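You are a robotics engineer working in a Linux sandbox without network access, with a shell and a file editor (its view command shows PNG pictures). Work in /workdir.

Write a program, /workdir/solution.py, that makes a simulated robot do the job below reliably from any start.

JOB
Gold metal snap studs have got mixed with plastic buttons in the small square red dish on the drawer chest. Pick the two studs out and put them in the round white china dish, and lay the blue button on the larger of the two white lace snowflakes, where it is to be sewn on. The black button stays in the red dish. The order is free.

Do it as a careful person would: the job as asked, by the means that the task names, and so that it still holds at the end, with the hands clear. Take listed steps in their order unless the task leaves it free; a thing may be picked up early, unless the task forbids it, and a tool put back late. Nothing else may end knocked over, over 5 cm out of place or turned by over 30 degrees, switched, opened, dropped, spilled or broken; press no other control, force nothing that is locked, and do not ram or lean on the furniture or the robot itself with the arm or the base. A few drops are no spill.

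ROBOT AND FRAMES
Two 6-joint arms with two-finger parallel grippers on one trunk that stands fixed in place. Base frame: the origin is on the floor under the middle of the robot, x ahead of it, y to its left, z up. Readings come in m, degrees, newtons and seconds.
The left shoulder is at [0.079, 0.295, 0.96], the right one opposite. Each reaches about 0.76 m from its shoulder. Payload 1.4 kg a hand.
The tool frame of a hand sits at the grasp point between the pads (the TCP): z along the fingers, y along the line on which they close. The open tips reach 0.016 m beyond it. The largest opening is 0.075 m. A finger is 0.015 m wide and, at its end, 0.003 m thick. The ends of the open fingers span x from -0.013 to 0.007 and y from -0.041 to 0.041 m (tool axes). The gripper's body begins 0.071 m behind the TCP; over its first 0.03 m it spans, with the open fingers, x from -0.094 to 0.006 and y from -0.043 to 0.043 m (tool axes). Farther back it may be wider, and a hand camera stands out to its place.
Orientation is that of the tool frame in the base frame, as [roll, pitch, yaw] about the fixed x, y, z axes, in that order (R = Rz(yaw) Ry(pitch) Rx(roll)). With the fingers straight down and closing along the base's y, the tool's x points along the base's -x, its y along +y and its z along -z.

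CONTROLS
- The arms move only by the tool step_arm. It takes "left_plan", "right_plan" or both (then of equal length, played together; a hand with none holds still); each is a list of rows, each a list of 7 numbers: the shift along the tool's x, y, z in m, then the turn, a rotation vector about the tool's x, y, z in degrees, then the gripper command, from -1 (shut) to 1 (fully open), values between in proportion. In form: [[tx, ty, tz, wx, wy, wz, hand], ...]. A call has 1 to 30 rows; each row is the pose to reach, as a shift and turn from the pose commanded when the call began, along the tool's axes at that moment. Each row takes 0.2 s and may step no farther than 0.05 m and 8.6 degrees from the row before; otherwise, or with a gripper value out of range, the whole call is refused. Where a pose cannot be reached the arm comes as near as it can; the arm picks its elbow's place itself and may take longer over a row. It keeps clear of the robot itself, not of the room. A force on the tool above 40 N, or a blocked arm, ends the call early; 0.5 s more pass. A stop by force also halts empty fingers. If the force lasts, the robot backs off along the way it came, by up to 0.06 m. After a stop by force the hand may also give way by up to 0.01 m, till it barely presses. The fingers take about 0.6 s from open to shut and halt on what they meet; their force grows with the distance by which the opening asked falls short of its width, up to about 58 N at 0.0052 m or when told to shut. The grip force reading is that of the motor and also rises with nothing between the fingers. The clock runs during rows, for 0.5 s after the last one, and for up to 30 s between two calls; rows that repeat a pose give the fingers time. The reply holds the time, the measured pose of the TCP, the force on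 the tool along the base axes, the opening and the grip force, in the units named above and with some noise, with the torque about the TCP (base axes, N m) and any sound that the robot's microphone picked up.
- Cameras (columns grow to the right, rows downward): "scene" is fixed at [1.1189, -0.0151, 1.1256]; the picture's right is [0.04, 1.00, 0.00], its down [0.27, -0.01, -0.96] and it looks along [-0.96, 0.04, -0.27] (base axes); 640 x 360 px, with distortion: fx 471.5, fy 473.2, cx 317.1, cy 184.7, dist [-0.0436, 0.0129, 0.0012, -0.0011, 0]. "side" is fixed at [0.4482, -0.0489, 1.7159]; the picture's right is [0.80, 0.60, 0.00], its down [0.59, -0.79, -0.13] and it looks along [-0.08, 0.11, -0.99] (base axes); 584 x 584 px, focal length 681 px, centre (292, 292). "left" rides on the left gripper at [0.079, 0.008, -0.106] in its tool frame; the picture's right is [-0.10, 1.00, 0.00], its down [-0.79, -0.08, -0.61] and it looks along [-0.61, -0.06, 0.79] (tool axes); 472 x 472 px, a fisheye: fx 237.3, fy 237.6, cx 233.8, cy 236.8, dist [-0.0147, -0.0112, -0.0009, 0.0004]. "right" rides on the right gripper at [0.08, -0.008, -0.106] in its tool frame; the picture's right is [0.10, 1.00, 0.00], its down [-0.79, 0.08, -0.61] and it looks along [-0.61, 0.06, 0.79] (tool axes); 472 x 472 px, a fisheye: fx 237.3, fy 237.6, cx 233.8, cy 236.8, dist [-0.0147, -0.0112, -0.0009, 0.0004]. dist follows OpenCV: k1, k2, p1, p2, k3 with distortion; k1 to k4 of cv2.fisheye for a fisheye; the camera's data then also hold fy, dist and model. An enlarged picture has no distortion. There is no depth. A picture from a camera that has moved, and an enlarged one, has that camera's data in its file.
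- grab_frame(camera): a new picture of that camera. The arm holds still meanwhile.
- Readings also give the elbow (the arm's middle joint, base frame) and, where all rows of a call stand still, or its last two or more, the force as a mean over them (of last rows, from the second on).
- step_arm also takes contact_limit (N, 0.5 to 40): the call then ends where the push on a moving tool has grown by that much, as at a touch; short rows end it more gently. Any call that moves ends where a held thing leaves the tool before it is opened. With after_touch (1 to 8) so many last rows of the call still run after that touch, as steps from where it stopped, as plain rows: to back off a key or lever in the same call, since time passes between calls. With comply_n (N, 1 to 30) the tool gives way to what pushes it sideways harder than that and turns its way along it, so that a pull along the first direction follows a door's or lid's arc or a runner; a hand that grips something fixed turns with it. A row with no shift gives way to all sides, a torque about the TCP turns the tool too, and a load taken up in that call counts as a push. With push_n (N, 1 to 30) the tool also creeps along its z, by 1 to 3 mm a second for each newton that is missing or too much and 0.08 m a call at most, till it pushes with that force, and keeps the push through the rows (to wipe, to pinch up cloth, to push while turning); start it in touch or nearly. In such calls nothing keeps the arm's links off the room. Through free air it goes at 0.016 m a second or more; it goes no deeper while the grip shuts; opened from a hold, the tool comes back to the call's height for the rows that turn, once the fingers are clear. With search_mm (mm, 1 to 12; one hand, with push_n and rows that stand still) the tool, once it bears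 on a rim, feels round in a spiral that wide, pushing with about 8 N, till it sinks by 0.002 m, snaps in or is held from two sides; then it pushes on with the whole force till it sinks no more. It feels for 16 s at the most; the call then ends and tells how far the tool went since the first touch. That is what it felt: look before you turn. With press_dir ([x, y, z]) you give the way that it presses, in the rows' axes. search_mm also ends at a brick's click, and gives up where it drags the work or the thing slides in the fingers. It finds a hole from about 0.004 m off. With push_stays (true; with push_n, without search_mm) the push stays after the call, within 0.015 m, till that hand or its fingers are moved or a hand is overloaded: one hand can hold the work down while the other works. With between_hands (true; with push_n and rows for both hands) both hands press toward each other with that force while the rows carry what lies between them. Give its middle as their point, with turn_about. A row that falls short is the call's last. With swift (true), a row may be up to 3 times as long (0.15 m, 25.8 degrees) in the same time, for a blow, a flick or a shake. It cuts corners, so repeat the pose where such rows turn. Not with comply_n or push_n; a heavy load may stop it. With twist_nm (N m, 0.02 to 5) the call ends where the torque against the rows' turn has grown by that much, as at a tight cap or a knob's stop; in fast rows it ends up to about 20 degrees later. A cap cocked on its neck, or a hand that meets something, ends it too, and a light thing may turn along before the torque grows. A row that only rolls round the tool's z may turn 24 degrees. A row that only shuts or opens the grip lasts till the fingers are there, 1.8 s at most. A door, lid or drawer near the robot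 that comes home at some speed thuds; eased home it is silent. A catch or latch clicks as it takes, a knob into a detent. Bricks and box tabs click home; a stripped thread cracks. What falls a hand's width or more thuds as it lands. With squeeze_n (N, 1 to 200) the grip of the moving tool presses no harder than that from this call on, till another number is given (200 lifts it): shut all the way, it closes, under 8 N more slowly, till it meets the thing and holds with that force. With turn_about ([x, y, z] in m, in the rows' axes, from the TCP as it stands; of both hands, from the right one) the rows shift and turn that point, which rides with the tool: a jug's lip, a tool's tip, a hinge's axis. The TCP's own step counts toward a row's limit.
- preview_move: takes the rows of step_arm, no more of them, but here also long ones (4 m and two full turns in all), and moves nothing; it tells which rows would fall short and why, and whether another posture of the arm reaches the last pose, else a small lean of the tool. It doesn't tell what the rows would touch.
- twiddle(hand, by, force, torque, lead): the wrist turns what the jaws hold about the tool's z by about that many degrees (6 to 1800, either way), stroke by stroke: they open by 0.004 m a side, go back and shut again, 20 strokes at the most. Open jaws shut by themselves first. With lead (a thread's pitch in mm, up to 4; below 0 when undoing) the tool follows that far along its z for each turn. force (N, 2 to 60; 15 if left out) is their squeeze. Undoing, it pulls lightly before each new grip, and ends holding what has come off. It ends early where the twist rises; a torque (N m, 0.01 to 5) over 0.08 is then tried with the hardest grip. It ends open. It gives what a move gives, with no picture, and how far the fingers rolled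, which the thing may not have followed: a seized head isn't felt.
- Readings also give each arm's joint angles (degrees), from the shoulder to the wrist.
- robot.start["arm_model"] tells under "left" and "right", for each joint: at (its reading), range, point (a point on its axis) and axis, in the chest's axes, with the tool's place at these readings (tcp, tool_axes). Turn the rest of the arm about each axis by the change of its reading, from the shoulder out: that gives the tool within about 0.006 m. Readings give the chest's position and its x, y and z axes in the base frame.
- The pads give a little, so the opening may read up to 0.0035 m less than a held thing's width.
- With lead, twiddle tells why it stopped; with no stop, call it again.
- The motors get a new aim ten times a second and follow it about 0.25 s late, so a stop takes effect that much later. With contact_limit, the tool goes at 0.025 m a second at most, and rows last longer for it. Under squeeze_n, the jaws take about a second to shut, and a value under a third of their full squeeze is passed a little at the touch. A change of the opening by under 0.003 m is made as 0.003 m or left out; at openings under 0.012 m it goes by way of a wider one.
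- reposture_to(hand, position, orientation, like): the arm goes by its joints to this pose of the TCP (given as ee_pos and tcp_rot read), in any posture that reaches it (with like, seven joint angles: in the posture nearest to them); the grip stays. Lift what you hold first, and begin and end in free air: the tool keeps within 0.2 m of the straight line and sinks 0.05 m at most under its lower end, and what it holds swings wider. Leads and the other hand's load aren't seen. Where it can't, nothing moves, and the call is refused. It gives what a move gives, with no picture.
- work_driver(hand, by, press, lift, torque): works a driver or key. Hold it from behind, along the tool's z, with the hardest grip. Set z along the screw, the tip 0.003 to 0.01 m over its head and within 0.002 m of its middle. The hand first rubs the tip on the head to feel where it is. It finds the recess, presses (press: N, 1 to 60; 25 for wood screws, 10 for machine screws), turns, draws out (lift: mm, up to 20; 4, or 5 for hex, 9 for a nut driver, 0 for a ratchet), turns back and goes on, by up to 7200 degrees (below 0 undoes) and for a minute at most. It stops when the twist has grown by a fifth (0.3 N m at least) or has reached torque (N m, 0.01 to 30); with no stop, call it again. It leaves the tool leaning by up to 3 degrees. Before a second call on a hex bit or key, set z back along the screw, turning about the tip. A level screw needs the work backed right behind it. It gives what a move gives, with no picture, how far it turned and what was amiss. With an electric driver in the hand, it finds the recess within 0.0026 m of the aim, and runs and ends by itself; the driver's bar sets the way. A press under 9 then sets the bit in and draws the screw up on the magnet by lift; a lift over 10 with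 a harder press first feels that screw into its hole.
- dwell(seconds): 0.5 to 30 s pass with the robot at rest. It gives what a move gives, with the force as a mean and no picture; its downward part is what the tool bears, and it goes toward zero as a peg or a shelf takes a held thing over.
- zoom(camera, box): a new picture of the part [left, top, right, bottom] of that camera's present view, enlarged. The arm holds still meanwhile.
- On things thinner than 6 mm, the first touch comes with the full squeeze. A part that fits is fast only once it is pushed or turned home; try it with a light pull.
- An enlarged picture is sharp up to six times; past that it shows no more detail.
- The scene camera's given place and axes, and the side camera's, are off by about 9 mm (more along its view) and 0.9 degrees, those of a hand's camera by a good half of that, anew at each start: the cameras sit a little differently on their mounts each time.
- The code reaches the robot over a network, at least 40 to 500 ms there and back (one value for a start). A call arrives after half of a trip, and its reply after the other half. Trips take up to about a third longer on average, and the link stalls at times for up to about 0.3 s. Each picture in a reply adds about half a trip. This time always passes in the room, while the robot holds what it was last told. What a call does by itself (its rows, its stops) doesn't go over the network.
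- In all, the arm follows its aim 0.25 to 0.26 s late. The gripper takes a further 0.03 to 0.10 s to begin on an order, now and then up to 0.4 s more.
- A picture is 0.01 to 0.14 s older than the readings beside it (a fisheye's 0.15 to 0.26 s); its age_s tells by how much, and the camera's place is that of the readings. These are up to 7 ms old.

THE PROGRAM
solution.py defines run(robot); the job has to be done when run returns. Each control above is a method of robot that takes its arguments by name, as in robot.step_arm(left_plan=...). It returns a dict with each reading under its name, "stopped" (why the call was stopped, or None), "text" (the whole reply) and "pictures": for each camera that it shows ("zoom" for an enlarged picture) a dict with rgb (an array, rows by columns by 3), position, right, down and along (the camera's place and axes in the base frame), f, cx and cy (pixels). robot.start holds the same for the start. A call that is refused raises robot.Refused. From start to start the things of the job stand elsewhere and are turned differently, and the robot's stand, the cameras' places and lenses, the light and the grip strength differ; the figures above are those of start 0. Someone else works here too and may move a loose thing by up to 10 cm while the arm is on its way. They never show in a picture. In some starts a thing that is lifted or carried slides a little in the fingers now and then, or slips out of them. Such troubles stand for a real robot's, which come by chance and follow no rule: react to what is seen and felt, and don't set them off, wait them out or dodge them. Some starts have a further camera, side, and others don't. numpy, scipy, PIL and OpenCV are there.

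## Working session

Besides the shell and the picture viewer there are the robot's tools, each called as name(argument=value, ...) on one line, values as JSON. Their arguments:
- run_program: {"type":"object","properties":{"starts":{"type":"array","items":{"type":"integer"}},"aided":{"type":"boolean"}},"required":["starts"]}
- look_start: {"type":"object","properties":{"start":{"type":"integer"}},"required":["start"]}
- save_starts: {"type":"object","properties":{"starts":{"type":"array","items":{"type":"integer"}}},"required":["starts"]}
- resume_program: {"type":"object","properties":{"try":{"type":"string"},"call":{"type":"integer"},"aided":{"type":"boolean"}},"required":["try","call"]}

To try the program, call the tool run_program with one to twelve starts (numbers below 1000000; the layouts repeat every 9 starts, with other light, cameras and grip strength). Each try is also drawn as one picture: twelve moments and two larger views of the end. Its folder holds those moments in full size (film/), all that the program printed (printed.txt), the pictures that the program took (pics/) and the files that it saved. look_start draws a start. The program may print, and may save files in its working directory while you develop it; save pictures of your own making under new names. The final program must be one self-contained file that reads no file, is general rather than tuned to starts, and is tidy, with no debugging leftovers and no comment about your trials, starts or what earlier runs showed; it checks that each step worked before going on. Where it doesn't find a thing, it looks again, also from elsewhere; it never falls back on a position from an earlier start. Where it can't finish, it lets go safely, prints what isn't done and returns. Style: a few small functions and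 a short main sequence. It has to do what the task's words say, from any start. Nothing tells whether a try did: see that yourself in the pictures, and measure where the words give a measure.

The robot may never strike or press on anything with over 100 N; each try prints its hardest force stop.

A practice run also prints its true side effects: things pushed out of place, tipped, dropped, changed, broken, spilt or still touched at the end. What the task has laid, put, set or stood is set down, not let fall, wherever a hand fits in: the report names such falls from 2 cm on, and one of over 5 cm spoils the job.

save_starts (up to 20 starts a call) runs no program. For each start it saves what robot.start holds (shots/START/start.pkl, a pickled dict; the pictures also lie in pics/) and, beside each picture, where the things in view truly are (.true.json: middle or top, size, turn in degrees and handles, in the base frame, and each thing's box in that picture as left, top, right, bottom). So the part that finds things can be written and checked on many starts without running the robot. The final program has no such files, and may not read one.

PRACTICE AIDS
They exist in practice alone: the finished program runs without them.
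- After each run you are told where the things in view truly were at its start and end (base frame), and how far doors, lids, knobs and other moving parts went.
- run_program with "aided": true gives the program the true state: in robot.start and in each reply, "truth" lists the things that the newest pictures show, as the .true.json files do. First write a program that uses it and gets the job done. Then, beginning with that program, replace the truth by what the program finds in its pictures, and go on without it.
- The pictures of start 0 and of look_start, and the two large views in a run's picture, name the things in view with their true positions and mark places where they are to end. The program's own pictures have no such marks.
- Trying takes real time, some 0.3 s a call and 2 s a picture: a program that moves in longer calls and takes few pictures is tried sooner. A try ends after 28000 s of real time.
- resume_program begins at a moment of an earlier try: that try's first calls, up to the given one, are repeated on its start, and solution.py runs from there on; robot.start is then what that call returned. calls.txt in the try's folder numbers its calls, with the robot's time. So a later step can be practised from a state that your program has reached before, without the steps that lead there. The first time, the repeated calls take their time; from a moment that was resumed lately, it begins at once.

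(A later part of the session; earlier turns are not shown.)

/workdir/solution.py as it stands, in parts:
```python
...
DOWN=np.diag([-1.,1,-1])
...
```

```bash
cd /workdir && ls runs runs/002_start0 runs/002_start0/pics; cat runs/002_start0/calls.txt | cut -c1-200; python3 -c "
import pickle
L=pickle.load(open('runs/002_start0/log.pkl','rb'))
for i in (1,4,5,7,9):
    print(i,L[i][0],[k for k in L[i][1]]); print('\n'.join(l for l in L[i][1]['text'].split('\n') if not l.startswith(('right_','chest'))))
"
```

```text
runs:
002_start0

runs/002_start0:
calls.txt
film
film.png
log.pkl
pics
printed.txt
solution.py

runs/002_start0/pics:
000_left.json
000_left.png
000_right.json
000_right.png
000_scene.json
000_scene.png
000_side.json
000_side.png
001_zoom.json
001_zoom.png
004_left.json
004_left.png
007_left.json
007_left.png
009_left.json
009_left.png
011_left.json
011_left.png
013_left.json
013_left.png
016_left.json
016_left.png
018_zoom.json
018_zoom.png
021_zoom.json
021_zoom.png
023_zoom.json
023_zoom.png
025_zoom.json
025_zoom.png
026_zoom.json
026_zoom.png
029_zoom.json
029_zoom.png
031_zoom.json
031_zoom.png
032_zoom.json
032_zoom.png
033_left.json
033_left.png
1 0.2 s zoom
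2 2.5 s step_arm
3 4.4 s step_arm
4 4.7 s grab_frame
5 6.4 s step_arm
6 6.6 s grab_frame
7 7.7 s step_arm
8 7.9 s grab_frame
9 9.2 s step_arm
10 9.5 s grab_frame
11 11.2 s step_arm
12 11.4 s grab_frame
13 12.9 s step_arm
14 13.2 s grab_frame
15 14.7 s step_arm
16 14.9 s zoom
17 17.0 s step_arm
18 17.2 s zoom
19 18.9 s step_arm
20 19.2 s zoom
21 20.9 s step_arm
22 21.1 s zoom
23 21.5 s zoom
24 23.2 s step_arm
25 23.4 s zoom
26 26.9 s step_arm
27 27.2 s zoom
28 27.6 s zoom
29 27.9 s grab_frame
30 31.4 s step_arm
1 z ['stopped', 'text', '2.16 times; it has an f, cx and cy of its own', 'truth', 'pictures']
2.16 times; it has an f, cx and cy of its own
4 g ['stopped', 'text', 'taken', 'truth', 'pictures']
taken
5 m ['stopped', 'text', 't', 'left_ee_pos', 'left_tcp_rot', 'left_wrist_force', 'left_ft_torque', 'left_finger_gap', 'left_finger_force', 'left_joint angles', 'left_elbow', 'left hand out of reach, approached as far as the arm can', 'right_ee_pos', 'right_tcp_rot', 'right_wrist_force', 'right_ft_torque', 'right_finger_gap', 'right_finger_force', 'right_joint angles', 'right_elbow', "left joints allow a turn about the tool's z of", 'chest position', 'chest axes', 'truth', 'pictures']
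t: 6.4
left_ee_pos: [0.4497, 0.0686, 0.919]
left_tcp_rot: [-179.1, 0.6, 179.7]
left_wrist_force: [-2.9, 2.3, -0.7]
left_ft_torque: [-0.03, -0.01, -0.05]
left_finger_gap: 0.0749
left_finger_force: 0.0
left_joint angles: [27.9, 57.2, 0.0, 33.5, 88.3, 89.4, 27.6]
left_elbow: [0.274, 0.187, 1.1029]
left hand out of reach, approached as far as the arm can: row 4 (row 4: joint 4 at its end (1 is at the shoulder); short by 0.009 m and 0.0 degrees)
left joints allow a turn about the tool's z of: [10.0, -90.0]
7 m ['stopped', 'text', 't', 'left_ee_pos', 'left_tcp_rot', 'left_wrist_force', 'left_ft_torque', 'left_finger_gap', 'left_finger_force', 'left_joint angles', 'left_elbow', 'left hand out of reach, approached as far as the arm can', 'right_ee_pos', 'right_tcp_rot', 'right_wrist_force', 'right_ft_torque', 'right_finger_gap', 'right_finger_force', 'right_joint angles', 'right_elbow', "left joints allow a turn about the tool's z of", 'chest position', 'chest axes', 'truth', 'pictures']
t: 7.7
left_ee_pos: [0.4477, 0.0623, 0.9148]
left_tcp_rot: [-179.0, 0.5, -180.0]
left_wrist_force: [-4.1, 3.6, -1.1]
left_ft_torque: [-0.02, 0.01, -0.04]
left_finger_gap: 0.0749
left_finger_force: 0.0
left_joint angles: [28.7, 57.4, 0.0, 34.3, 87.4, 89.4, 28.7]
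left_elbow: [0.2729, 0.184, 1.1021]
left hand out of reach, approached as far as the arm can: row 1 (row 1: joint 4 at its end (1 is at the shoulder); short by 0.019 m and 0.0 degrees)
left joints allow a turn about the tool's z of: [0.0, -90.0]
9 m ['stopped', 'text', 't', 'left_ee_pos', 'left_tcp_rot', 'left_wrist_force', 'left_ft_torque', 'left_finger_gap', 'left_finger_force', 'left_joint angles', 'left_elbow', 'left hand out of reach, approached as far as the arm can', 'right_ee_pos', 'right_tcp_rot', 'right_wrist_force', 'right_ft_torque', 'right_finger_gap', 'right_finger_force', 'right_joint angles', 'right_elbow', "left joints allow a turn about the tool's z of", 'chest position', 'chest axes', 'truth', 'pictures']
t: 9.2
left_ee_pos: [0.4654, 0.0901, 0.9178]
left_tcp_rot: [-178.8, 1.2, -179.6]
left_wrist_force: [-8.6, 2.5, -1.3]
left_ft_torque: [-0.04, -0.05, 0.04]
left_finger_gap: 0.0749
left_finger_force: 0.0
left_joint angles: [24.8, 58.1, 0.0, 32.0, 88.3, 89.4, 25.2]
left_elbow: [0.2819, 0.1971, 1.0999]
left hand out of reach, approached as far as the arm can: row 2 (row 2: joint 4 at its end (1 is at the shoulder); short by 0.013 m and 0.0 degrees)
left joints allow a turn about the tool's z of: [10.0, -90.0]
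```

View /workdir/runs/002_start0/film.png

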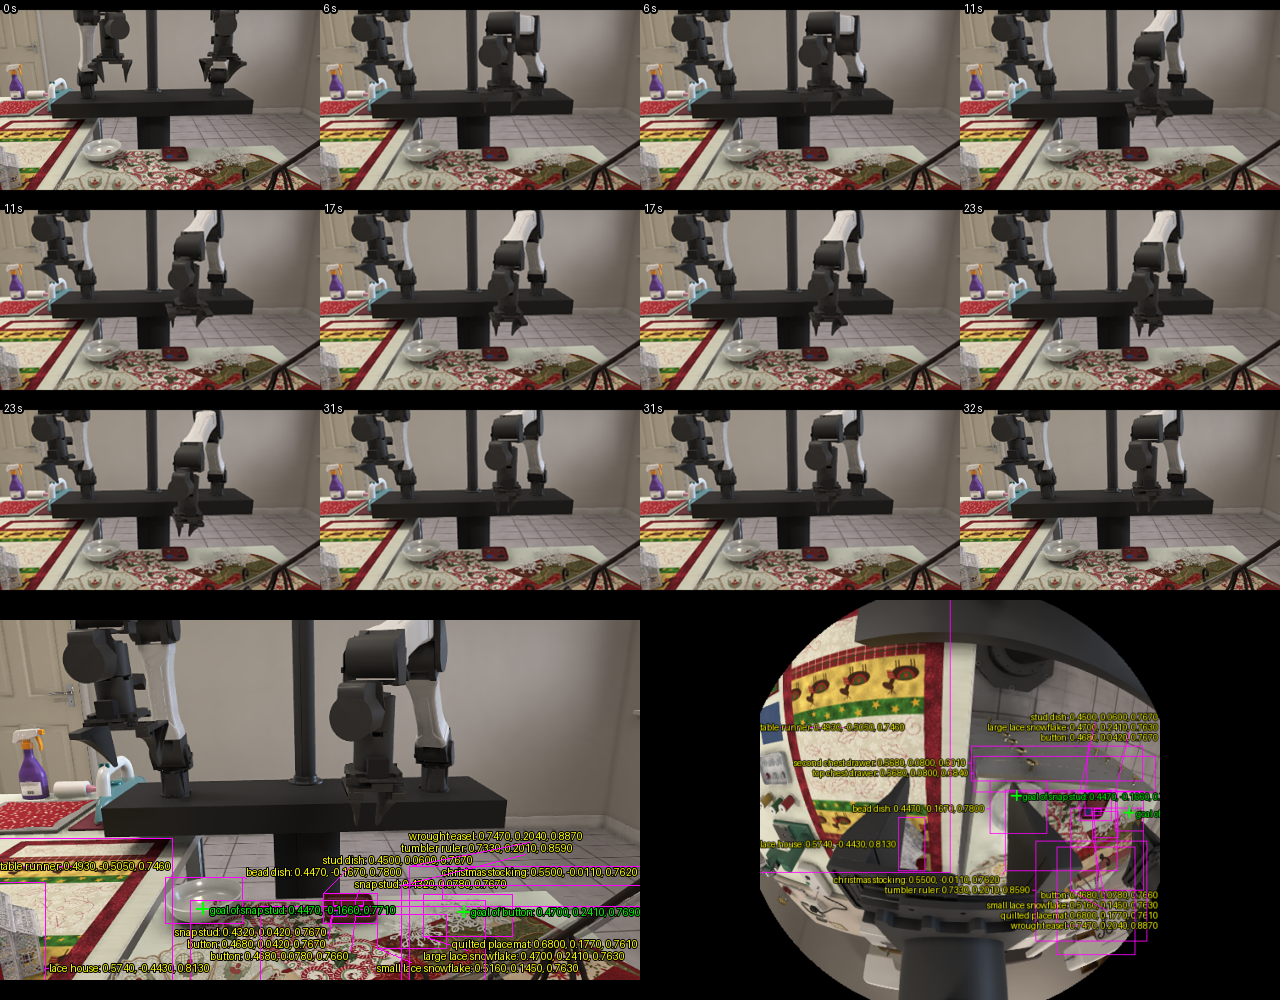

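```bash
cd /workdir && cat > dev/kin.py <<'E'
import pickle,numpy as np
from scipy.spatial.transform import Rotation as Rot
from scipy.optimize import least_squares
st=pickle.load(open('/workdir/shots/0/start.pkl','rb'))
AM=st['arm_model'];DOWN=np.diag([-1.,1,-1])
def fk(side,q,AM=AM):
    m=AM[side];p=np.array(m['tcp']);R=np.array(m['tool_axes']).T
    for j in range(6,-1,-1):
        a=np.array(m['axis'][j])
        if not a.any(): continue
        Q=Rot.from_rotvec(a/np.linalg.norm(a)*np.radians(q[j]-m['at'][j])).as_matrix();c=np.array(m['point'][j])
        p=c+Q@(p-c);R=Q@R
    return p+[0,0,0.96],R
def ik(side,p,R,margin=0):
    m=AM[side];idx=[0,1,3,4,5,6];rg=np.array(m['range'])[idx]
    def full(x):
        q=np.zeros(7);q[idx]=x;return q
    def f(x):
        a,A=fk(side,full(x));return np.r_[(a-p)*1000,Rot.from_matrix(A@R.T).as_rotvec(degrees=True)*10]
    r=least_squares(f,np.array(m['at'])[idx],bounds=(rg[:,0]+margin,rg[:,1]-margin),max_nfev=60)
    return r.x,np.linalg.norm(r.fun)
def ori(side,p,yaw,lean):
    b=np.array([0.06,0.3 if side=='left' else -0.3]);d=p[:2]-b;d/=np.linalg.norm(d)
    return Rot.from_rotvec(np.radians(lean)*np.array([d[1],-d[0],0])).as_matrix()@Rot.from_euler('z',yaw,degrees=True).as_matrix()@DOWN
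def ori2(yaw,pitch):
    return Rot.from_euler('z',yaw,degrees=True).as_matrix()@Rot.from_euler('y',-pitch,degrees=True).as_matrix()@DOWN
if __name__=='__main__':
    np.set_printoptions(precision=0,suppress=True,linewidth=200)
    for dyaw in (0,45,90):
      for pitch in (0,10,20,30):
        out=[]
        for z in (0.78,0.82,0.86,0.92):
            lo,hi=0.3,0.8
            for _ in range(7):
                r=(lo+hi)/2
                q,e=ik('right',np.array([0.06+r,-0.3,z]),ori2(dyaw,pitch),2)
                if e<0.5: lo=r
                else: hi=r
            out.append(round(lo,3))
        print('yaw off radial',dyaw,'pitch',pitch,out)
E
python3 dev/kin.py; python3 -c "
import cv2,numpy as np
d='runs/002_start0/pics/'
n=['001_zoom','016_left','018_zoom','023_zoom','025_zoom','026_zoom','029_zoom','031_zoom','032_zoom']
ims=[cv2.imread(d+x+'.png') for x in n]
print([i.shape for i in ims])
ims=[cv2.copyMakeBorder(i,0,472-i.shape[0],0,640-i.shape[1],0) for i in ims]
cv2.imwrite('dev/a.png',np.vstack([np.hstack(ims[i:i+3]) for i in range(0,9,3)]))
"
```

```text
yaw off radial 0 pitch 0 [0.488, 0.48, 0.468, 0.437]
yaw off radial 0 pitch 10 [0.53, 0.523, 0.511, 0.491]
yaw off radial 0 pitch 20 [0.573, 0.566, 0.558, 0.534]
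yaw off radial 0 pitch 30 [0.613, 0.609, 0.601, 0.581]
yaw off radial 45 pitch 0 [0.499, 0.491, 0.48, 0.448]
yaw off radial 45 pitch 10 [0.53, 0.523, 0.515, 0.488]
yaw off radial 45 pitch 20 [0.562, 0.554, 0.542, 0.523]
yaw off radial 45 pitch 30 [0.589, 0.585, 0.573, 0.554]
yaw off radial 90 pitch 0 [0.53, 0.523, 0.511, 0.476]
yaw off radial 90 pitch 10 [0.53, 0.523, 0.511, 0.476]
yaw off radial 90 pitch 20 [0.53, 0.523, 0.507, 0.472]
yaw off radial 90 pitch 30 [0.527, 0.519, 0.503, 0.464]
[(472, 472, 3), (472, 472, 3), (472, 472, 3), (472, 472, 3), (472, 472, 3), (472, 472, 3), (358, 640, 3), (358, 640, 3), (358, 640, 3)]
```

View /workdir/dev/a.png

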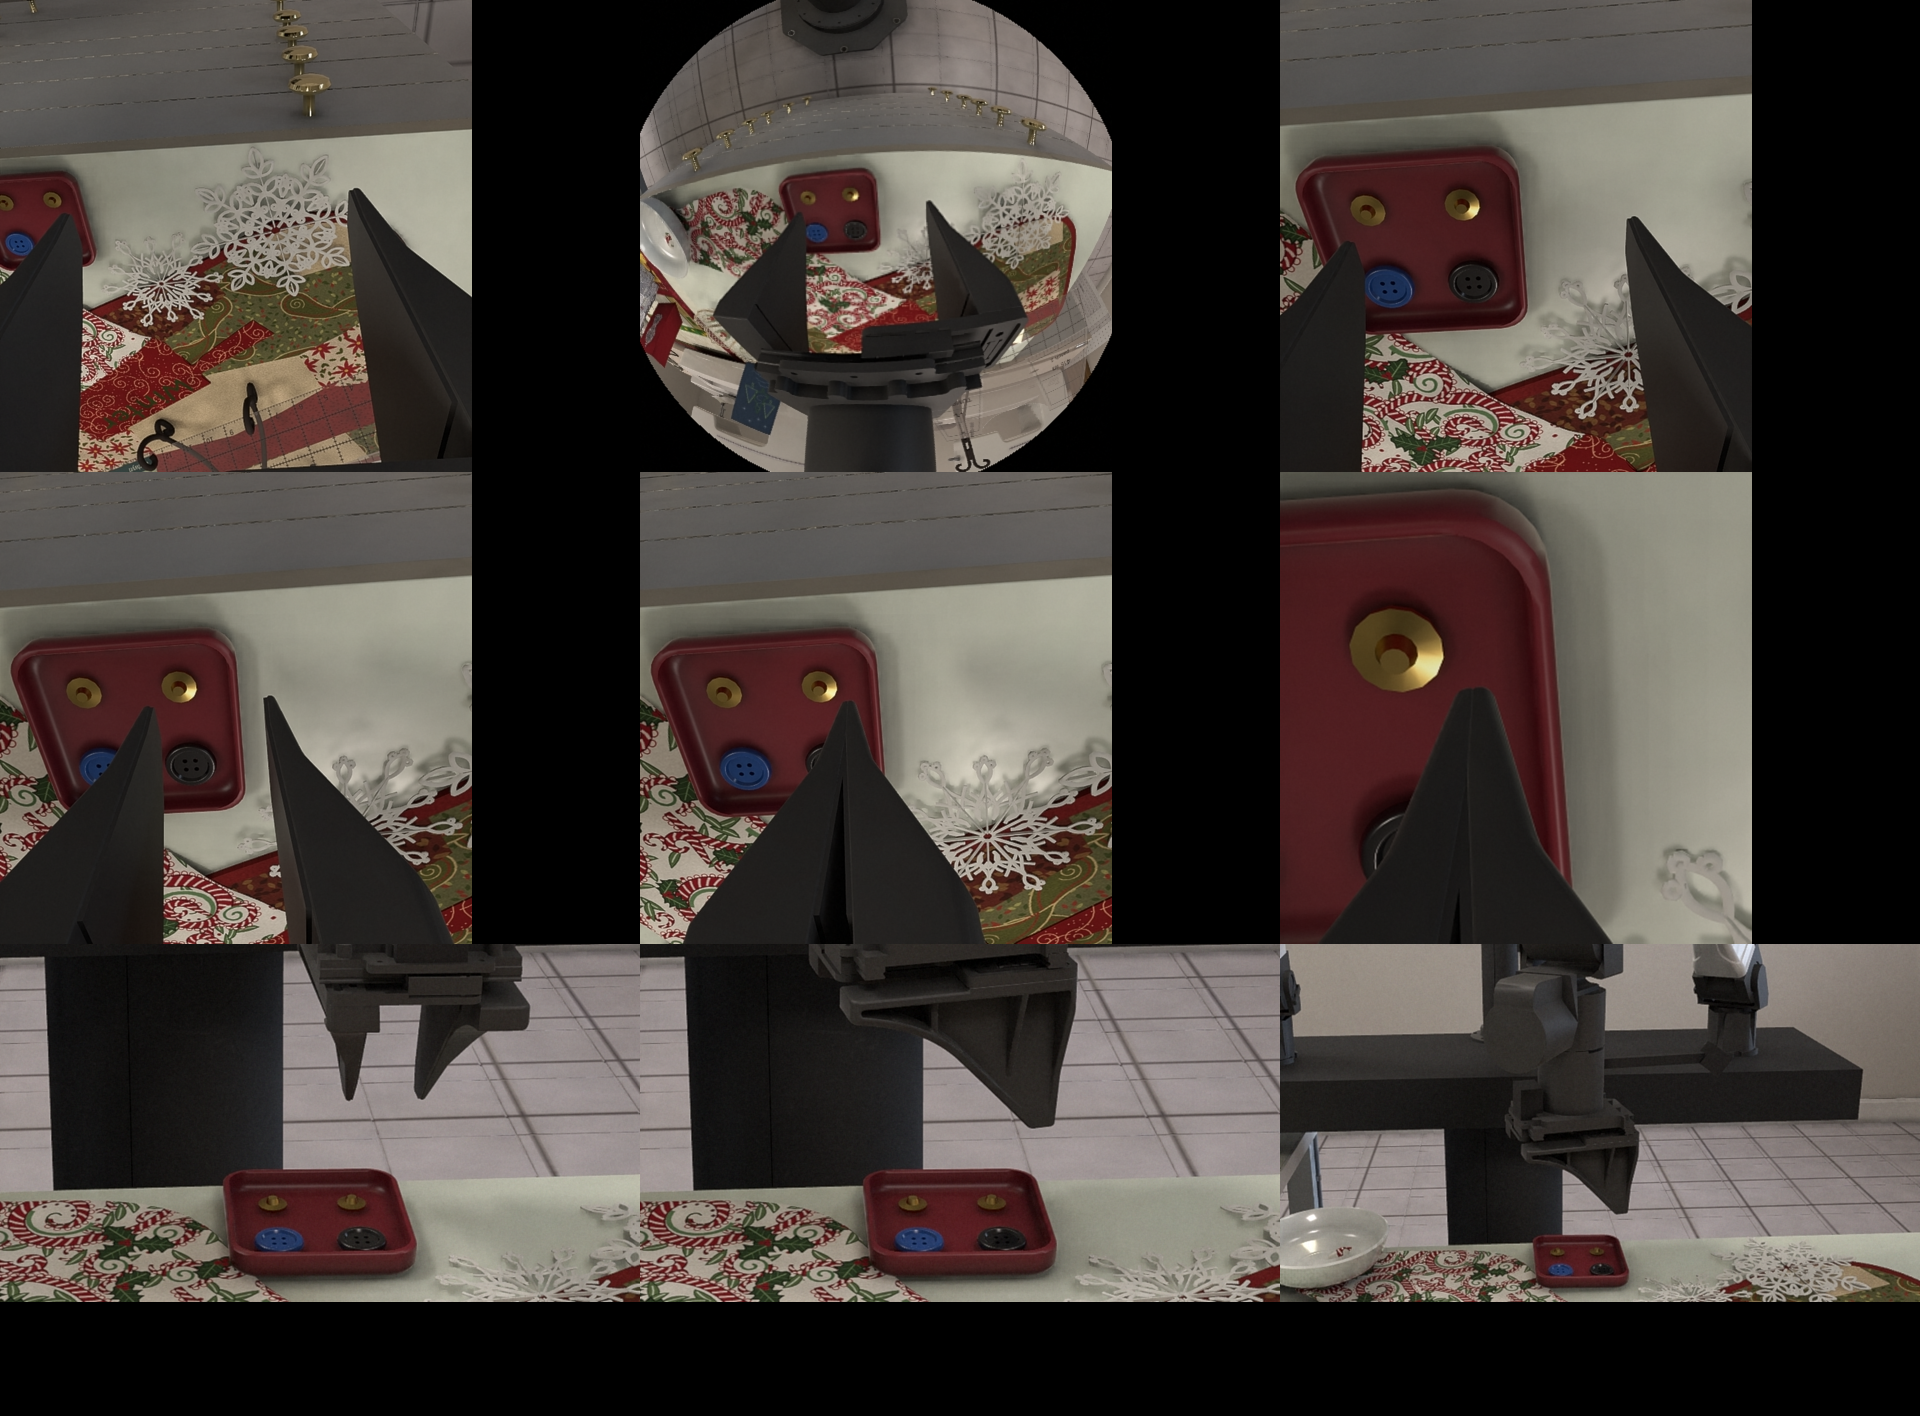

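```bash
cd /workdir && cat > dev/base.py <<'E'
import numpy as np, pickle
from scipy.spatial.transform import Rotation as Rot
np.set_printoptions(suppress=True,linewidth=200)
DOWN=np.diag([-1.,1,-1])
LOG=[]
def ori(yaw,pitch):
    return Rot.from_euler('z',yaw,degrees=True).as_matrix()@Rot.from_euler('y',-pitch,degrees=True).as_matrix()@DOWN
class Arm:
    def __init__(s,robot,side):
        s.robot,s.side=robot,side; s.r=robot.start; s.p,s.R=s.read(); s.g=1.
    def read(s):
        return np.array(s.r[s.side+'_ee_pos']),Rot.from_euler('xyz',s.r[s.side+'_tcp_rot'],degrees=True).as_matrix()
    def radial(s,p):
        return np.degrees(np.arctan2(p[1]-(0.3 if s.side=='left' else -0.3),p[0]-0.06))
    def move(s,p=None,R=None,gap=None,step=0.03,hold=1,**kw):
        p=s.p if p is None else np.array(p,float); R=s.R if R is None else R
        if gap is not None: s.g=gap/0.075*2-1
        d=s.R.T@(p-s.p); w=Rot.from_matrix(s.R.T@R).as_rotvec(degrees=True)
        n=int(max(1,np.ceil(np.linalg.norm(d)/step),np.ceil(np.linalg.norm(w)/7)))
        rows=[[*(d*min(1,k/n)),*(w*min(1,k/n)),s.g] for k in range(1,n+1+hold)]
        q0=s.read()[0]
        s.r=s.robot.step_arm(**{s.side+'_plan':[[float(x) for x in r] for r in rows]},**kw)
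        dp=p-s.p
        s.p,s.R=p,R
        q,Q=s.read()
        print(s.side[0],'dcmd',(dp*1000).round(1),'moved',((q-q0)*1000).round(1),'err',((q-p)*1000).round(1),Rot.from_matrix(Q@R.T).as_rotvec(degrees=True).round(1),'F',s.r[s.side+'_wrist_force'],'gap',s.r[s.side+'_finger_gap'],s.r['stopped'],s.r['t'],[k for k in s.r if 'reach' in k])
        return s.r
    def zoom(s,box,tag='z'):
        r=s.robot.zoom(camera=s.side,box=box)
        LOG.append(dict(tag=tag,side=s.side,pic=r['pictures']['zoom'],read={k:v for k,v in s.r.items() if k!='pictures'},truth=r.get('truth'),cmd=(s.p,s.R)))
        return r['pictures']['zoom']
def things(robot):
    t=robot.start['truth']
    return t if isinstance(t,list) else t['things']
E
cat dev/base.py > solution.py; cat >> solution.py <<'E'
def run(robot):
    T={t['name']:t for t in things(robot)}
    d=np.array(T['stud dish']['centre'])
    L=Arm(robot,'left');Rr=Arm(robot,'right')
    c=robot.start['pictures']['side']
    for off in ([0.06,0,0],[0.06,0.15,0],[0.06,-0.15,0]):
        v=d+off-c['position']; u=c['cx']+c['f']*(v@c['right'])/(v@c['along']); w=c['cy']+c['f']*(v@c['down'])/(v@c['along'])
        r=robot.zoom(camera='side',box=[int(u-90),int(w-90),int(u+90),int(w+90)])
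        LOG.append(dict(tag='side',pic=r['pictures']['zoom'],truth=r['truth']))
    L.move([0.3,0.3,0.98]);Rr.move([0.3,-0.3,0.98])
    for A in (L,Rr):
        home=A.p.copy(),A.R.copy()
        W=[96,110,376,390]
        A.zoom(W)
        y=A.radial(d)
        for off,dy,pitch in (([-0.05,0,0.12],-y,0),([-0.05,0,0.12],0,10),([0,0,0.10],0,20),([0,0.04,0.10],0,20),([0,-0.04,0.10],0,20),([0,0,0.05],0,20),([0,0,0.05],30,20),([0,0,0.05],-30,20),([0,0,0.05],0,30),([0,0,0.05],0,15)):
            A.move(d+off,ori(y+dy,pitch),hold=2); A.zoom(W)
        print('small')
        for ax in range(3):
            for k in (2,2,2,-2,-2,-2,-2,-2,4,0,0):
                A.move(A.p+np.eye(3)[ax]*k*0.001,hold=1)
                if A is L: A.zoom(W)
        A.move(d+[0,0,0.1]);A.move(*home)
    pickle.dump(LOG,open('log.pkl','wb'))
E
```

```text
(no output)
```

run_program(starts=[1,3,5], aided=true)

```text
start 1: the program ran to its end; ended at 124 s after 150 calls; force stops 0; side effects: none; picture: runs/003_start1/film.png
truly, at the start (base frame, m): snap stud middle [0.432, 0.028, 0.767], turned -90.0 degrees; bead dish middle [0.46, -0.198, 0.78], turned 158.0 degrees; snap stud middle [0.432, -0.008, 0.767], turned -90.0 degrees; button middle [0.468, -0.008, 0.767], turned -90.0 degrees; large lace snowflake middle [0.47, 0.191, 0.763], turned -78.0 degrees; stud dish middle [0.45, 0.01, 0.767], turned -90.0 degrees; button middle [0.468, 0.028, 0.766], turned -90.0 degrees; small lace snowflake middle [0.516, 0.095, 0.763], turned -85.0 degrees; christmas stocking middle [0.55, -0.061, 0.762], its own corners [[0.562, 0.169, 0.763], [0.431, -0.216, 0.762], [0.731, -0.004, 0.763], [0.643, 0.124, 0.764]], 100% lying open; top chest drawer middle [0.568, 0.03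, 0.684], slid to 0.0 (shut 0.0, open 0.344); lace bowl middle [0.68, -0.191, 0.778], turned -78.0 degrees; quilted placemat middle [0.68, 0.127, 0.761], its own corners [[0.472, 0.275, 0.762], [0.614, -0.104, 0.762], [0.899, -0.018, 0.762], [0.744, 0.36, 0.762]], 100% lying open; tumbler ruler middle [0.733, 0.151, 0.859], turned -62.0 degrees
truly, at the end (base frame, m): snap stud middle [0.432, 0.028, 0.767], turned -90.0 degrees; bead dish middle [0.46, -0.198, 0.78], turned 158.0 degrees; snap stud middle [0.432, -0.008, 0.767], turned -90.0 degrees; button middle [0.468, -0.008, 0.767], turned -90.0 degrees; large lace snowflake middle [0.47, 0.191, 0.763], turned -78.0 degrees; small lace snowflake middle [0.516, 0.095, 0.763], turned -85.0 degrees; lace house middle [0.574, -0.493, 0.813], turned -57.0 degrees; button middle [0.468, 0.028, 0.766], turned -90.0 degrees; stud dish middle [0.45, 0.01, 0.767], turned -90.0 degrees; table runner middle [0.493, -0.555, 0.746], its own corners [[0.04, -0.378, 0.746], [0.04, -0.74, 0.746], [0.946, -0.74, 0.746], [0.946, -0.362, 0.746]], 100% lying open; christmas stocking middle [0.55, -0.061, 0.762], its own corners [[0.562, 0.169, 0.763], [0.431, -0.216, 0.762], [0.731, -0.004, 0.763], [0.643, 0.124, 0.764]], 100% lying open; lace card middle [0.698, -0.464, 0.819], turned -90.0 degrees; lace bowl middle [0.68, -0.191, 0.778], turned -78.0 degrees
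truly, parts that move: top chest drawer slides from 0 (shut) to 344 (open) mm: 0 at the start, 0 to 0 on the way, 0 at the end; second chest drawer slides from 0 (shut) to 344 (open) mm: 0 at the start, 0 to 0 on the way, 0 at the end; third chest drawer slides from 0 (shut) to 344 (open) mm: 0 at the start, 0 to 0 on the way, 0 at the end
 [1.7, 0.6, 0.6] gap 0.075 None 101.5 []
r dcmd [ 0. -2.  0.] moved [-1.6 -1.1 -2.6] err [0.6 0.6 1.4] [ 0.1 -0.1  0.1] F [-4.4, -4.4, 1.0] gap 0.075 None 102.5 []
r dcmd [ 0. -2.  0.] moved [-0.8 -2.2 -2.6] err [-0.2  0.4 -1.2] [-0.1  0.2  0. ] F [0.1, -0.2, 0.0] gap 0.075 None 103.4 []
r dcmd [ 0. -2.  0.] moved [-0.2 -1.5 -0.8] err [-0.4  0.9 -2. ] [-0.2  0.2 -0.1] F [6.4, 7.2, 0.1] gap 0.075 None 104.4 []
r dcmd [ 0. -2.  0.] moved [-0.7 -1.7 -2.3] err [-1.1  1.2 -4.3] [-0.4  0.4 -0.2] F [4.1, 3.7, -1.1] gap 0.075 None 105.4 []
r dcmd [0. 4. 0.] moved [-0.9  0.8 -0.3] err [-2.  -2.  -4.6] [-0.5  0.5 -0.1] F [-3.1, -2.0, -0.4] gap 0.075 None 106.4 []
r dcmd [0. 0. 0.] moved [0.  0.  0.1] err [-2.  -2.  -4.5] [-0.5  0.5 -0.1] F [-1.1, -1.6, -0.9] gap 0.075 None 107.3 []
r dcmd [0. 0. 0.] moved [0. 0. 0.] err [-2.  -2.  -4.5] [-0.5  0.5 -0.1] F [-1.9, -1.8, -1.5] gap 0.075 None 108.3 []
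r dcmd [0. 0. 2.] moved [0.6 0.3 1.4] err [-1.4 -1.7 -5.1] [-0.4  0.4 -0.1] F [-2.5, -1.4, -1.6] gap 0.075 None 109.3 []
r dcmd [0. 0. 2.] moved [-0.8 -0.2  0.2] err [-2.2 -1.9 -6.9] [-0.5  0.5 -0. ] F [-1.2, -0.6, -1.5] gap 0.075 None 110.2 []
r dcmd [0. 0. 2.] moved [0.2 0.1 1.6] err [-2.  -1.8 -7.3] [-0.6  0.6 -0. ] F [-2.0, -1.5, -0.6] gap 0.075 None 111.2 []
r dcmd [ 0.  0. -2.] moved [ 0.1 -0.1 -0.1] err [-1.9 -1.9 -5.4] [-0.6  0.6 -0.1] F [-1.2, 0.5, -1.5] gap 0.075 None 112.2 []
r dcmd [ 0.  0. -2.] moved [ 0.5  0.5 -0.1] err [-1.4 -1.4 -3.5] [-0.5  0.5 -0.1] F [1.2, -0.1, -0.1] gap 0.075 None 113.2 []
r dcmd [ 0.  0. -2.] moved [1.4 1.  0.2] err [ 0.  -0.4 -1.3] [-0.3  0.2 -0.1] F [3.4, 2.0, -0.7] gap 0.075 None 114.1 []
r dcmd [ 0.  0. -2.] moved [ 0.4  0.2 -0.5] err [ 0.4 -0.2  0.2] [-0.1  0.  -0.1] F [3.2, 2.7, 0.2] gap 0.075 None 115.1 []
r dcmd [ 0.  0. -2.] moved [ 0.5  0.3 -0.9] err [0.9 0.1 1.3] [-0.  -0.1 -0.1] F [2.3, 2.5, 0.8] gap 0.075 None 116.2 []
r dcmd [0. 0. 4.] moved [-0.8 -0.5  0.2] err [ 0.1 -0.4 -2.5] [-0.2  0.1 -0.1] F [0.9, 1.5, -0.7] gap 0.075 None 117.1 []
r dcmd [0. 0. 0.] moved [0. 0. 0.] err [ 0.1 -0.4 -2.5] [-0.2  0.1 -0.1] F [1.9, 1.2, 0.1] gap 0.075 None 118.1 []
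r dcmd [0. 0. 0.] moved [0. 0. 0.] err [ 0.1 -0.4 -2.5] [-0.2  0.1 -0.1] F [0.6, 1.1, -0.7] gap 0.075 None 119.1 []
r dcmd [ 0.  0. 50.] moved [-1.8 -2.  42.9] err [-1.7 -2.4 -9.6] [-0.8  0.8 -0.1] F [0.1, 0.2, -1.6] gap 0.075 None 120.3 []
r dcmd [-150. -310.  113.] moved [-145.4 -307.   121.1] err [ 2.9  0.6 -1.5] [-0.1  0.2 -0.1] F [3.9, 0.8, 1.0] gap 0.075 None 123.6 []

start 3: the program ran to its end; ended at 129 s after 150 calls; force stops 0; side effects: none; picture: runs/003_start3/film.png
truly, at the start (base frame, m): snap stud middle [0.432, 0.028, 0.767], turned -90.0 degrees; bead dish middle [0.448, -0.206, 0.78], turned -4.0 degrees; snap stud middle [0.432, -0.008, 0.767], turned -90.0 degrees; button middle [0.468, -0.008, 0.767], turned -90.0 degrees; large lace snowflake middle [0.47, 0.191, 0.763], turned -78.0 degrees; stud dish middle [0.45, 0.01, 0.767], turned -90.0 degrees; button middle [0.468, 0.028, 0.766], turned -90.0 degrees; small lace snowflake middle [0.516, 0.095, 0.763], turned -85.0 degrees; christmas stocking middle [0.55, -0.06, 0.762], its own corners [[0.562, 0.169, 0.763], [0.434, -0.212, 0.761], [0.731, -0.004, 0.763], [0.643, 0.124, 0.764]], 100% lying open; top chest drawer middle [0.568, 0.03, 0.684], slid to 0.0 (shut 0.0, open 0.344); lace bowl middle [0.68, -0.191, 0.778], turned -78.0 degrees; quilted placemat middle [0.68, 0.127, 0.761], its own corners [[0.472, 0.275, 0.762], [0.614, -0.104, 0.762], [0.899, -0.018, 0.762], [0.744, 0.36, 0.762]], 100% lying open; tumbler ruler middle [0.733, 0.151, 0.859], turned -62.0 degrees
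truly, at the end (base frame, m): snap stud middle [0.432, 0.028, 0.767], turned -90.0 degrees; bead dish middle [0.448, -0.206, 0.78], turned -4.0 degrees; snap stud middle [0.432, -0.008, 0.767], turned -90.0 degrees; button middle [0.468, -0.008, 0.767], turned -90.0 degrees; large lace snowflake middle [0.47, 0.191, 0.763], turned -78.0 degrees; small lace snowflake middle [0.516, 0.095, 0.763], turned -85.0 degrees; lace house middle [0.574, -0.493, 0.813], turned -57.0 degrees; button middle [0.468, 0.028, 0.766], turned -90.0 degrees; stud dish middle [0.45, 0.01, 0.767], turned -90.0 degrees; table runner middle [0.493, -0.555, 0.746], its own corners [[0.04, -0.378, 0.746], [0.04, -0.74, 0.746], [0.946, -0.74, 0.746], [0.946, -0.362, 0.746]], 100% lying open; christmas stocking middle [0.55, -0.06, 0.762], its own corners [[0.562, 0.169, 0.763], [0.434, -0.212, 0.761], [0.731, -0.004, 0.763], [0.643, 0.124, 0.764]], 100% lying open; lace card middle [0.698, -0.464, 0.819], turned -90.0 degrees; lace bowl middle [0.68, -0.191, 0.778], turned -78.0 degrees
truly, parts that move: top chest drawer slides from 0 (shut) to 344 (open) mm: 0 at the start, 0 to 0 on the way, 0 at the end; second chest drawer slides from 0 (shut) to 344 (open) mm: 0 at the start, 0 to 0 on the way, 0 at the end; third chest drawer slides from 0 (shut) to 344 (open) mm: 0 at the start, 0 to 0 on the way, 0 at the end
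8] [ 0.6 -0.6  0.1] F [-1.7, -1.3, 1.0] gap 0.075 None 106.4 []
r dcmd [ 0. -2.  0.] moved [-1.2 -1.4 -1.3] err [1.2 1.3 3.5] [ 0.4 -0.3  0.1] F [1.6, 1.4, 2.2] gap 0.075 None 107.5 []
r dcmd [ 0. -2.  0.] moved [-1.3 -2.6 -2.5] err [-0.1  0.7  1. ] [0.1 0.1 0. ] F [2.3, 1.5, 0.0] gap 0.075 None 108.5 []
r dcmd [ 0. -2.  0.] moved [-0.1 -1.  -1.7] err [-0.2  1.7 -0.7] [-0.1  0.2  0. ] F [1.6, 2.2, 0.2] gap 0.075 None 109.5 []
r dcmd [ 0. -2.  0.] moved [-1.6 -3.2 -4. ] err [-1.8  0.5 -4.7] [-0.4  0.5  0. ] F [3.8, 2.9, 0.0] gap 0.075 None 110.5 []
r dcmd [0. 4. 0.] moved [1.3 2.2 2.2] err [-0.5 -1.3 -2.5] [-0.1  0.2  0.1] F [-6.8, -6.0, -0.1] gap 0.075 None 111.5 []
r dcmd [0. 0. 0.] moved [-0.1  0.4  0.3] err [-0.6 -0.9 -2.2] [-0.1  0.2  0.1] F [-2.2, -3.7, 0.4] gap 0.075 None 112.5 []
r dcmd [0. 0. 0.] moved [0. 0. 0.] err [-0.6 -0.9 -2.2] [-0.1  0.2  0.1] F [-4.0, -2.4, -1.8] gap 0.075 None 113.5 []
r dcmd [0. 0. 2.] moved [0.3 0.4 1.5] err [-0.3 -0.5 -2.7] [-0.1  0.1  0.2] F [-2.6, -2.9, -0.6] gap 0.075 None 114.5 []
r dcmd [0. 0. 2.] moved [0.  0.5 0.9] err [-0.3  0.  -3.8] [-0.1  0.1  0.2] F [-2.3, -2.3, -1.5] gap 0.075 None 115.5 []
r dcmd [0. 0. 2.] moved [-0.2 -0.5  1.1] err [-0.5 -0.5 -4.7] [-0.2  0.2  0.1] F [-2.2, -1.0, -0.5] gap 0.075 None 116.5 []
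r dcmd [ 0.  0. -2.] moved [-0.4  0.5  0. ] err [-0.9  0.  -2.7] [-0.2  0.2  0.2] F [-0.8, 0.5, -0.5] gap 0.075 None 117.5 []
r dcmd [ 0.  0. -2.] moved [ 0.3 -0.3 -0.1] err [-0.6 -0.3 -0.8] [-0.2  0.2  0.2] F [0.6, -0.6, -1.3] gap 0.075 None 118.5 []
r dcmd [ 0.  0. -2.] moved [0.9 0.8 0. ] err [0.3 0.5 1.2] [0.  0.  0.2] F [2.1, -0.1, 1.2] gap 0.075 None 119.5 []
r dcmd [ 0.  0. -2.] moved [ 0.5 -0.2 -0.9] err [0.8 0.3 2.3] [ 0.1 -0.1  0.1] F [2.1, 1.9, 0.2] gap 0.075 None 120.5 []
r dcmd [ 0.  0. -2.] moved [-0.2 -0.1 -1.7] err [0.6 0.2 2.6] [ 0.1 -0.2  0.1] F [1.9, 1.5, 0.8] gap 0.075 None 121.5 []
r dcmd [0. 0. 4.] moved [-0.2 -0.1  0.2] err [ 0.4  0.1 -1.2] [ 0.1 -0.1  0.1] F [0.4, 0.1, 0.6] gap 0.075 None 122.5 []
r dcmd [0. 0. 0.] moved [0. 0. 0.] err [ 0.4  0.1 -1.2] [ 0.1 -0.1  0.1] F [0.3, 0.7, -0.8] gap 0.075 None 123.5 []
r dcmd [0. 0. 0.] moved [0. 0. 0.] err [ 0.4  0.1 -1.2] [ 0.1 -0.1  0.1] F [0.5, 1.0, 1.0] gap 0.075 None 124.5 []
r dcmd [ 0.  0. 50.] moved [-1.7 -1.3 41.3] err [-1.3 -1.2 -9.9] [-0.6  0.8  0.2] F [7.6, 5.0, -1.8] gap 0.075 None 125.8 []
r dcmd [-150. -310.  113.] moved [-146.7 -307.1  124. ] err [2.  1.7 1.1] [0.1 0.  0. ] F [3.2, 0.5, -0.3] gap 0.075 None 129.2 []

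start 5: the program ran to its end; ended at 147 s after 150 calls; force stops 0; side effects: none; picture: runs/003_start5/film.png
truly, at the start (base frame, m): snap stud middle [0.432, 0.028, 0.767], turned -90.0 degrees; bead dish middle [0.462, -0.196, 0.78], turned 99.0 degrees; snap stud middle [0.432, -0.008, 0.767], turned -90.0 degrees; button middle [0.468, -0.008, 0.767], turned -90.0 degrees; large lace snowflake middle [0.47, 0.191, 0.763], turned -78.0 degrees; stud dish middle [0.45, 0.01, 0.767], turned -90.0 degrees; button middle [0.468, 0.028, 0.766], turned -90.0 degrees; small lace snowflake middle [0.516, 0.095, 0.763], turned -85.0 degrees; christmas stocking middle [0.55, -0.061, 0.762], its own corners [[0.562, 0.169, 0.763], [0.432, -0.215, 0.766], [0.731, -0.004, 0.763], [0.643, 0.124, 0.764]], 100% lying open
truly, at the end (base frame, m): snap stud middle [0.432, 0.028, 0.767], turned -90.0 degrees; bead dish middle [0.462, -0.196, 0.78], turned 99.0 degrees; snap stud middle [0.432, -0.008, 0.767], turned -90.0 degrees; button middle [0.468, -0.008, 0.767], turned -90.0 degrees; large lace snowflake middle [0.47, 0.191, 0.763], turned -78.0 degrees; small lace snowflake middle [0.516, 0.095, 0.763], turned -85.0 degrees; lace house middle [0.574, -0.493, 0.813], turned -57.0 degrees; button middle [0.468, 0.028, 0.766], turned -90.0 degrees; stud dish middle [0.45, 0.01, 0.767], turned -90.0 degrees; table runner middle [0.493, -0.555, 0.746], its own corners [[0.04, -0.378, 0.746], [0.04, -0.74, 0.746], [0.946, -0.74, 0.746], [0.946, -0.362, 0.746]], 100% lying open; christmas stocking middle [0.55, -0.061, 0.762], its own corners [[0.562, 0.169, 0.763], [0.432, -0.215, 0.766], [0.731, -0.004, 0.763], [0.643, 0.124, 0.764]],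 100% lying open; lace card middle [0.698, -0.464, 0.819], turned -90.0 degrees; lace bowl middle [0.68, -0.191, 0.778], turned -78.0 degrees
truly, parts that move: top chest drawer slides from 0 (shut) to 344 (open) mm: 0 at the start, 0 to 0 on the way, 0 at the end; second chest drawer slides from 0 (shut) to 344 (open) mm: 0 at the start, 0 to 0 on the way, 0 at the end; third chest drawer slides from 0 (shut) to 344 (open) mm: 0 at the start, 0 to 0 on the way, 0 at the end
p 0.0749 None 121.8 []
r dcmd [ 0. -2.  0.] moved [-0.3 -1.6 -0.8] err [1.8 1.2 3.6] [ 0.2 -0.4 -0.1] F [1.7, -0.1, 1.0] gap 0.0749 None 122.9 []
r dcmd [ 0. -2.  0.] moved [-2.1 -2.8 -4.3] err [-0.3  0.4 -0.7] [-0.2  0.1 -0.2] F [2.1, 2.3, 0.6] gap 0.0749 None 124.0 []
r dcmd [ 0. -2.  0.] moved [-1.6 -2.1 -3.5] err [-1.9  0.3 -4.2] [-0.4  0.4 -0.2] F [4.4, 4.4, -0.9] gap 0.0749 None 125.1 []
r dcmd [ 0. -2.  0.] moved [-0.3 -2.2 -1.6] err [-2.2  0.1 -5.8] [-0.6  0.6 -0.3] F [4.7, 4.1, -0.1] gap 0.0749 None 126.2 []
r dcmd [0. 4. 0.] moved [1.1 2.  2. ] err [-1.1 -1.9 -3.8] [-0.4  0.3 -0.2] F [-2.6, -1.1, -0.7] gap 0.0749 None 127.3 []
r dcmd [0. 0. 0.] moved [0. 0. 0.] err [-1.1 -1.9 -3.8] [-0.4  0.3 -0.2] F [-2.0, -2.1, -0.1] gap 0.0749 None 128.4 []
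r dcmd [0. 0. 0.] moved [0. 0. 0.] err [-1.1 -1.9 -3.8] [-0.4  0.3 -0.2] F [-3.3, -2.1, -1.4] gap 0.0749 None 129.5 []
r dcmd [0. 0. 2.] moved [-0.1  0.3  0.9] err [-1.2 -1.6 -4.9] [-0.4  0.3 -0.2] F [-1.3, -1.7, -0.5] gap 0.0749 None 130.6 []
r dcmd [0. 0. 2.] moved [0.  0.  1.1] err [-1.2 -1.6 -5.8] [-0.4  0.3 -0.2] F [-1.8, -2.1, -2.0] gap 0.0749 None 131.7 []
r dcmd [0. 0. 2.] moved [-0.3 -0.1  1.8] err [-1.5 -1.7 -6. ] [-0.5  0.5 -0.2] F [-2.7, -1.1, -1.9] gap 0.0749 None 132.8 []
r dcmd [ 0.  0. -2.] moved [ 0.1  0.  -0.1] err [-1.4 -1.7 -4.1] [-0.5  0.5 -0.2] F [0.2, 0.4, 0.1] gap 0.0749 None 133.9 []
r dcmd [ 0.  0. -2.] moved [ 0.   0.  -0.1] err [-1.4 -1.7 -2.2] [-0.5  0.5 -0.2] F [1.3, 1.2, -0.7] gap 0.0749 None 135.0 []
r dcmd [ 0.  0. -2.] moved [1.2 0.6 0. ] err [-0.2 -1.1 -0.2] [-0.3  0.3 -0.2] F [2.1, 2.2, 0.5] gap 0.0749 None 136.1 []
r dcmd [ 0.  0. -2.] moved [ 0.8  1.1 -0.3] err [0.6 0.  1.5] [-0.1  0.  -0.2] F [1.7, 1.7, 1.2] gap 0.0749 None 137.3 []
r dcmd [ 0.  0. -2.] moved [-0.6 -0.4 -3.1] err [ 0.  -0.4  0.4] [-0.1  0.  -0.1] F [1.6, 1.7, -1.1] gap 0.0749 None 138.4 []
r dcmd [0. 0. 4.] moved [-0.4 -0.6  0. ] err [-0.4 -1.  -3.6] [-0.3  0.2 -0.2] F [-0.1, -1.0, -1.0] gap 0.0749 None 139.5 []
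r dcmd [0. 0. 0.] moved [0. 0. 0.] err [-0.4 -1.  -3.6] [-0.3  0.2 -0.2] F [-0.8, 0.3, -0.5] gap 0.0749 None 140.6 []
r dcmd [0. 0. 0.] moved [0. 0. 0.] err [-0.4 -1.  -3.6] [-0.3  0.2 -0.2] F [-0.7, 0.4, -0.5] gap 0.0749 None 141.7 []
r dcmd [ 0.  0. 50.] moved [-0.7 -0.7 43.9] err [-1.1 -1.7 -9.7] [-0.8  0.8 -0.2] F [0.1, 0.5, -2.5] gap 0.0749 None 143.0 []
r dcmd [-150. -310.  113.] moved [-146.1 -307.5  121.7] err [ 2.8  0.8 -1. ] [ 0.1 -0.2 -0.1] F [4.5, 1.1, 2.2] gap 0.0749 None 146.5 []
```

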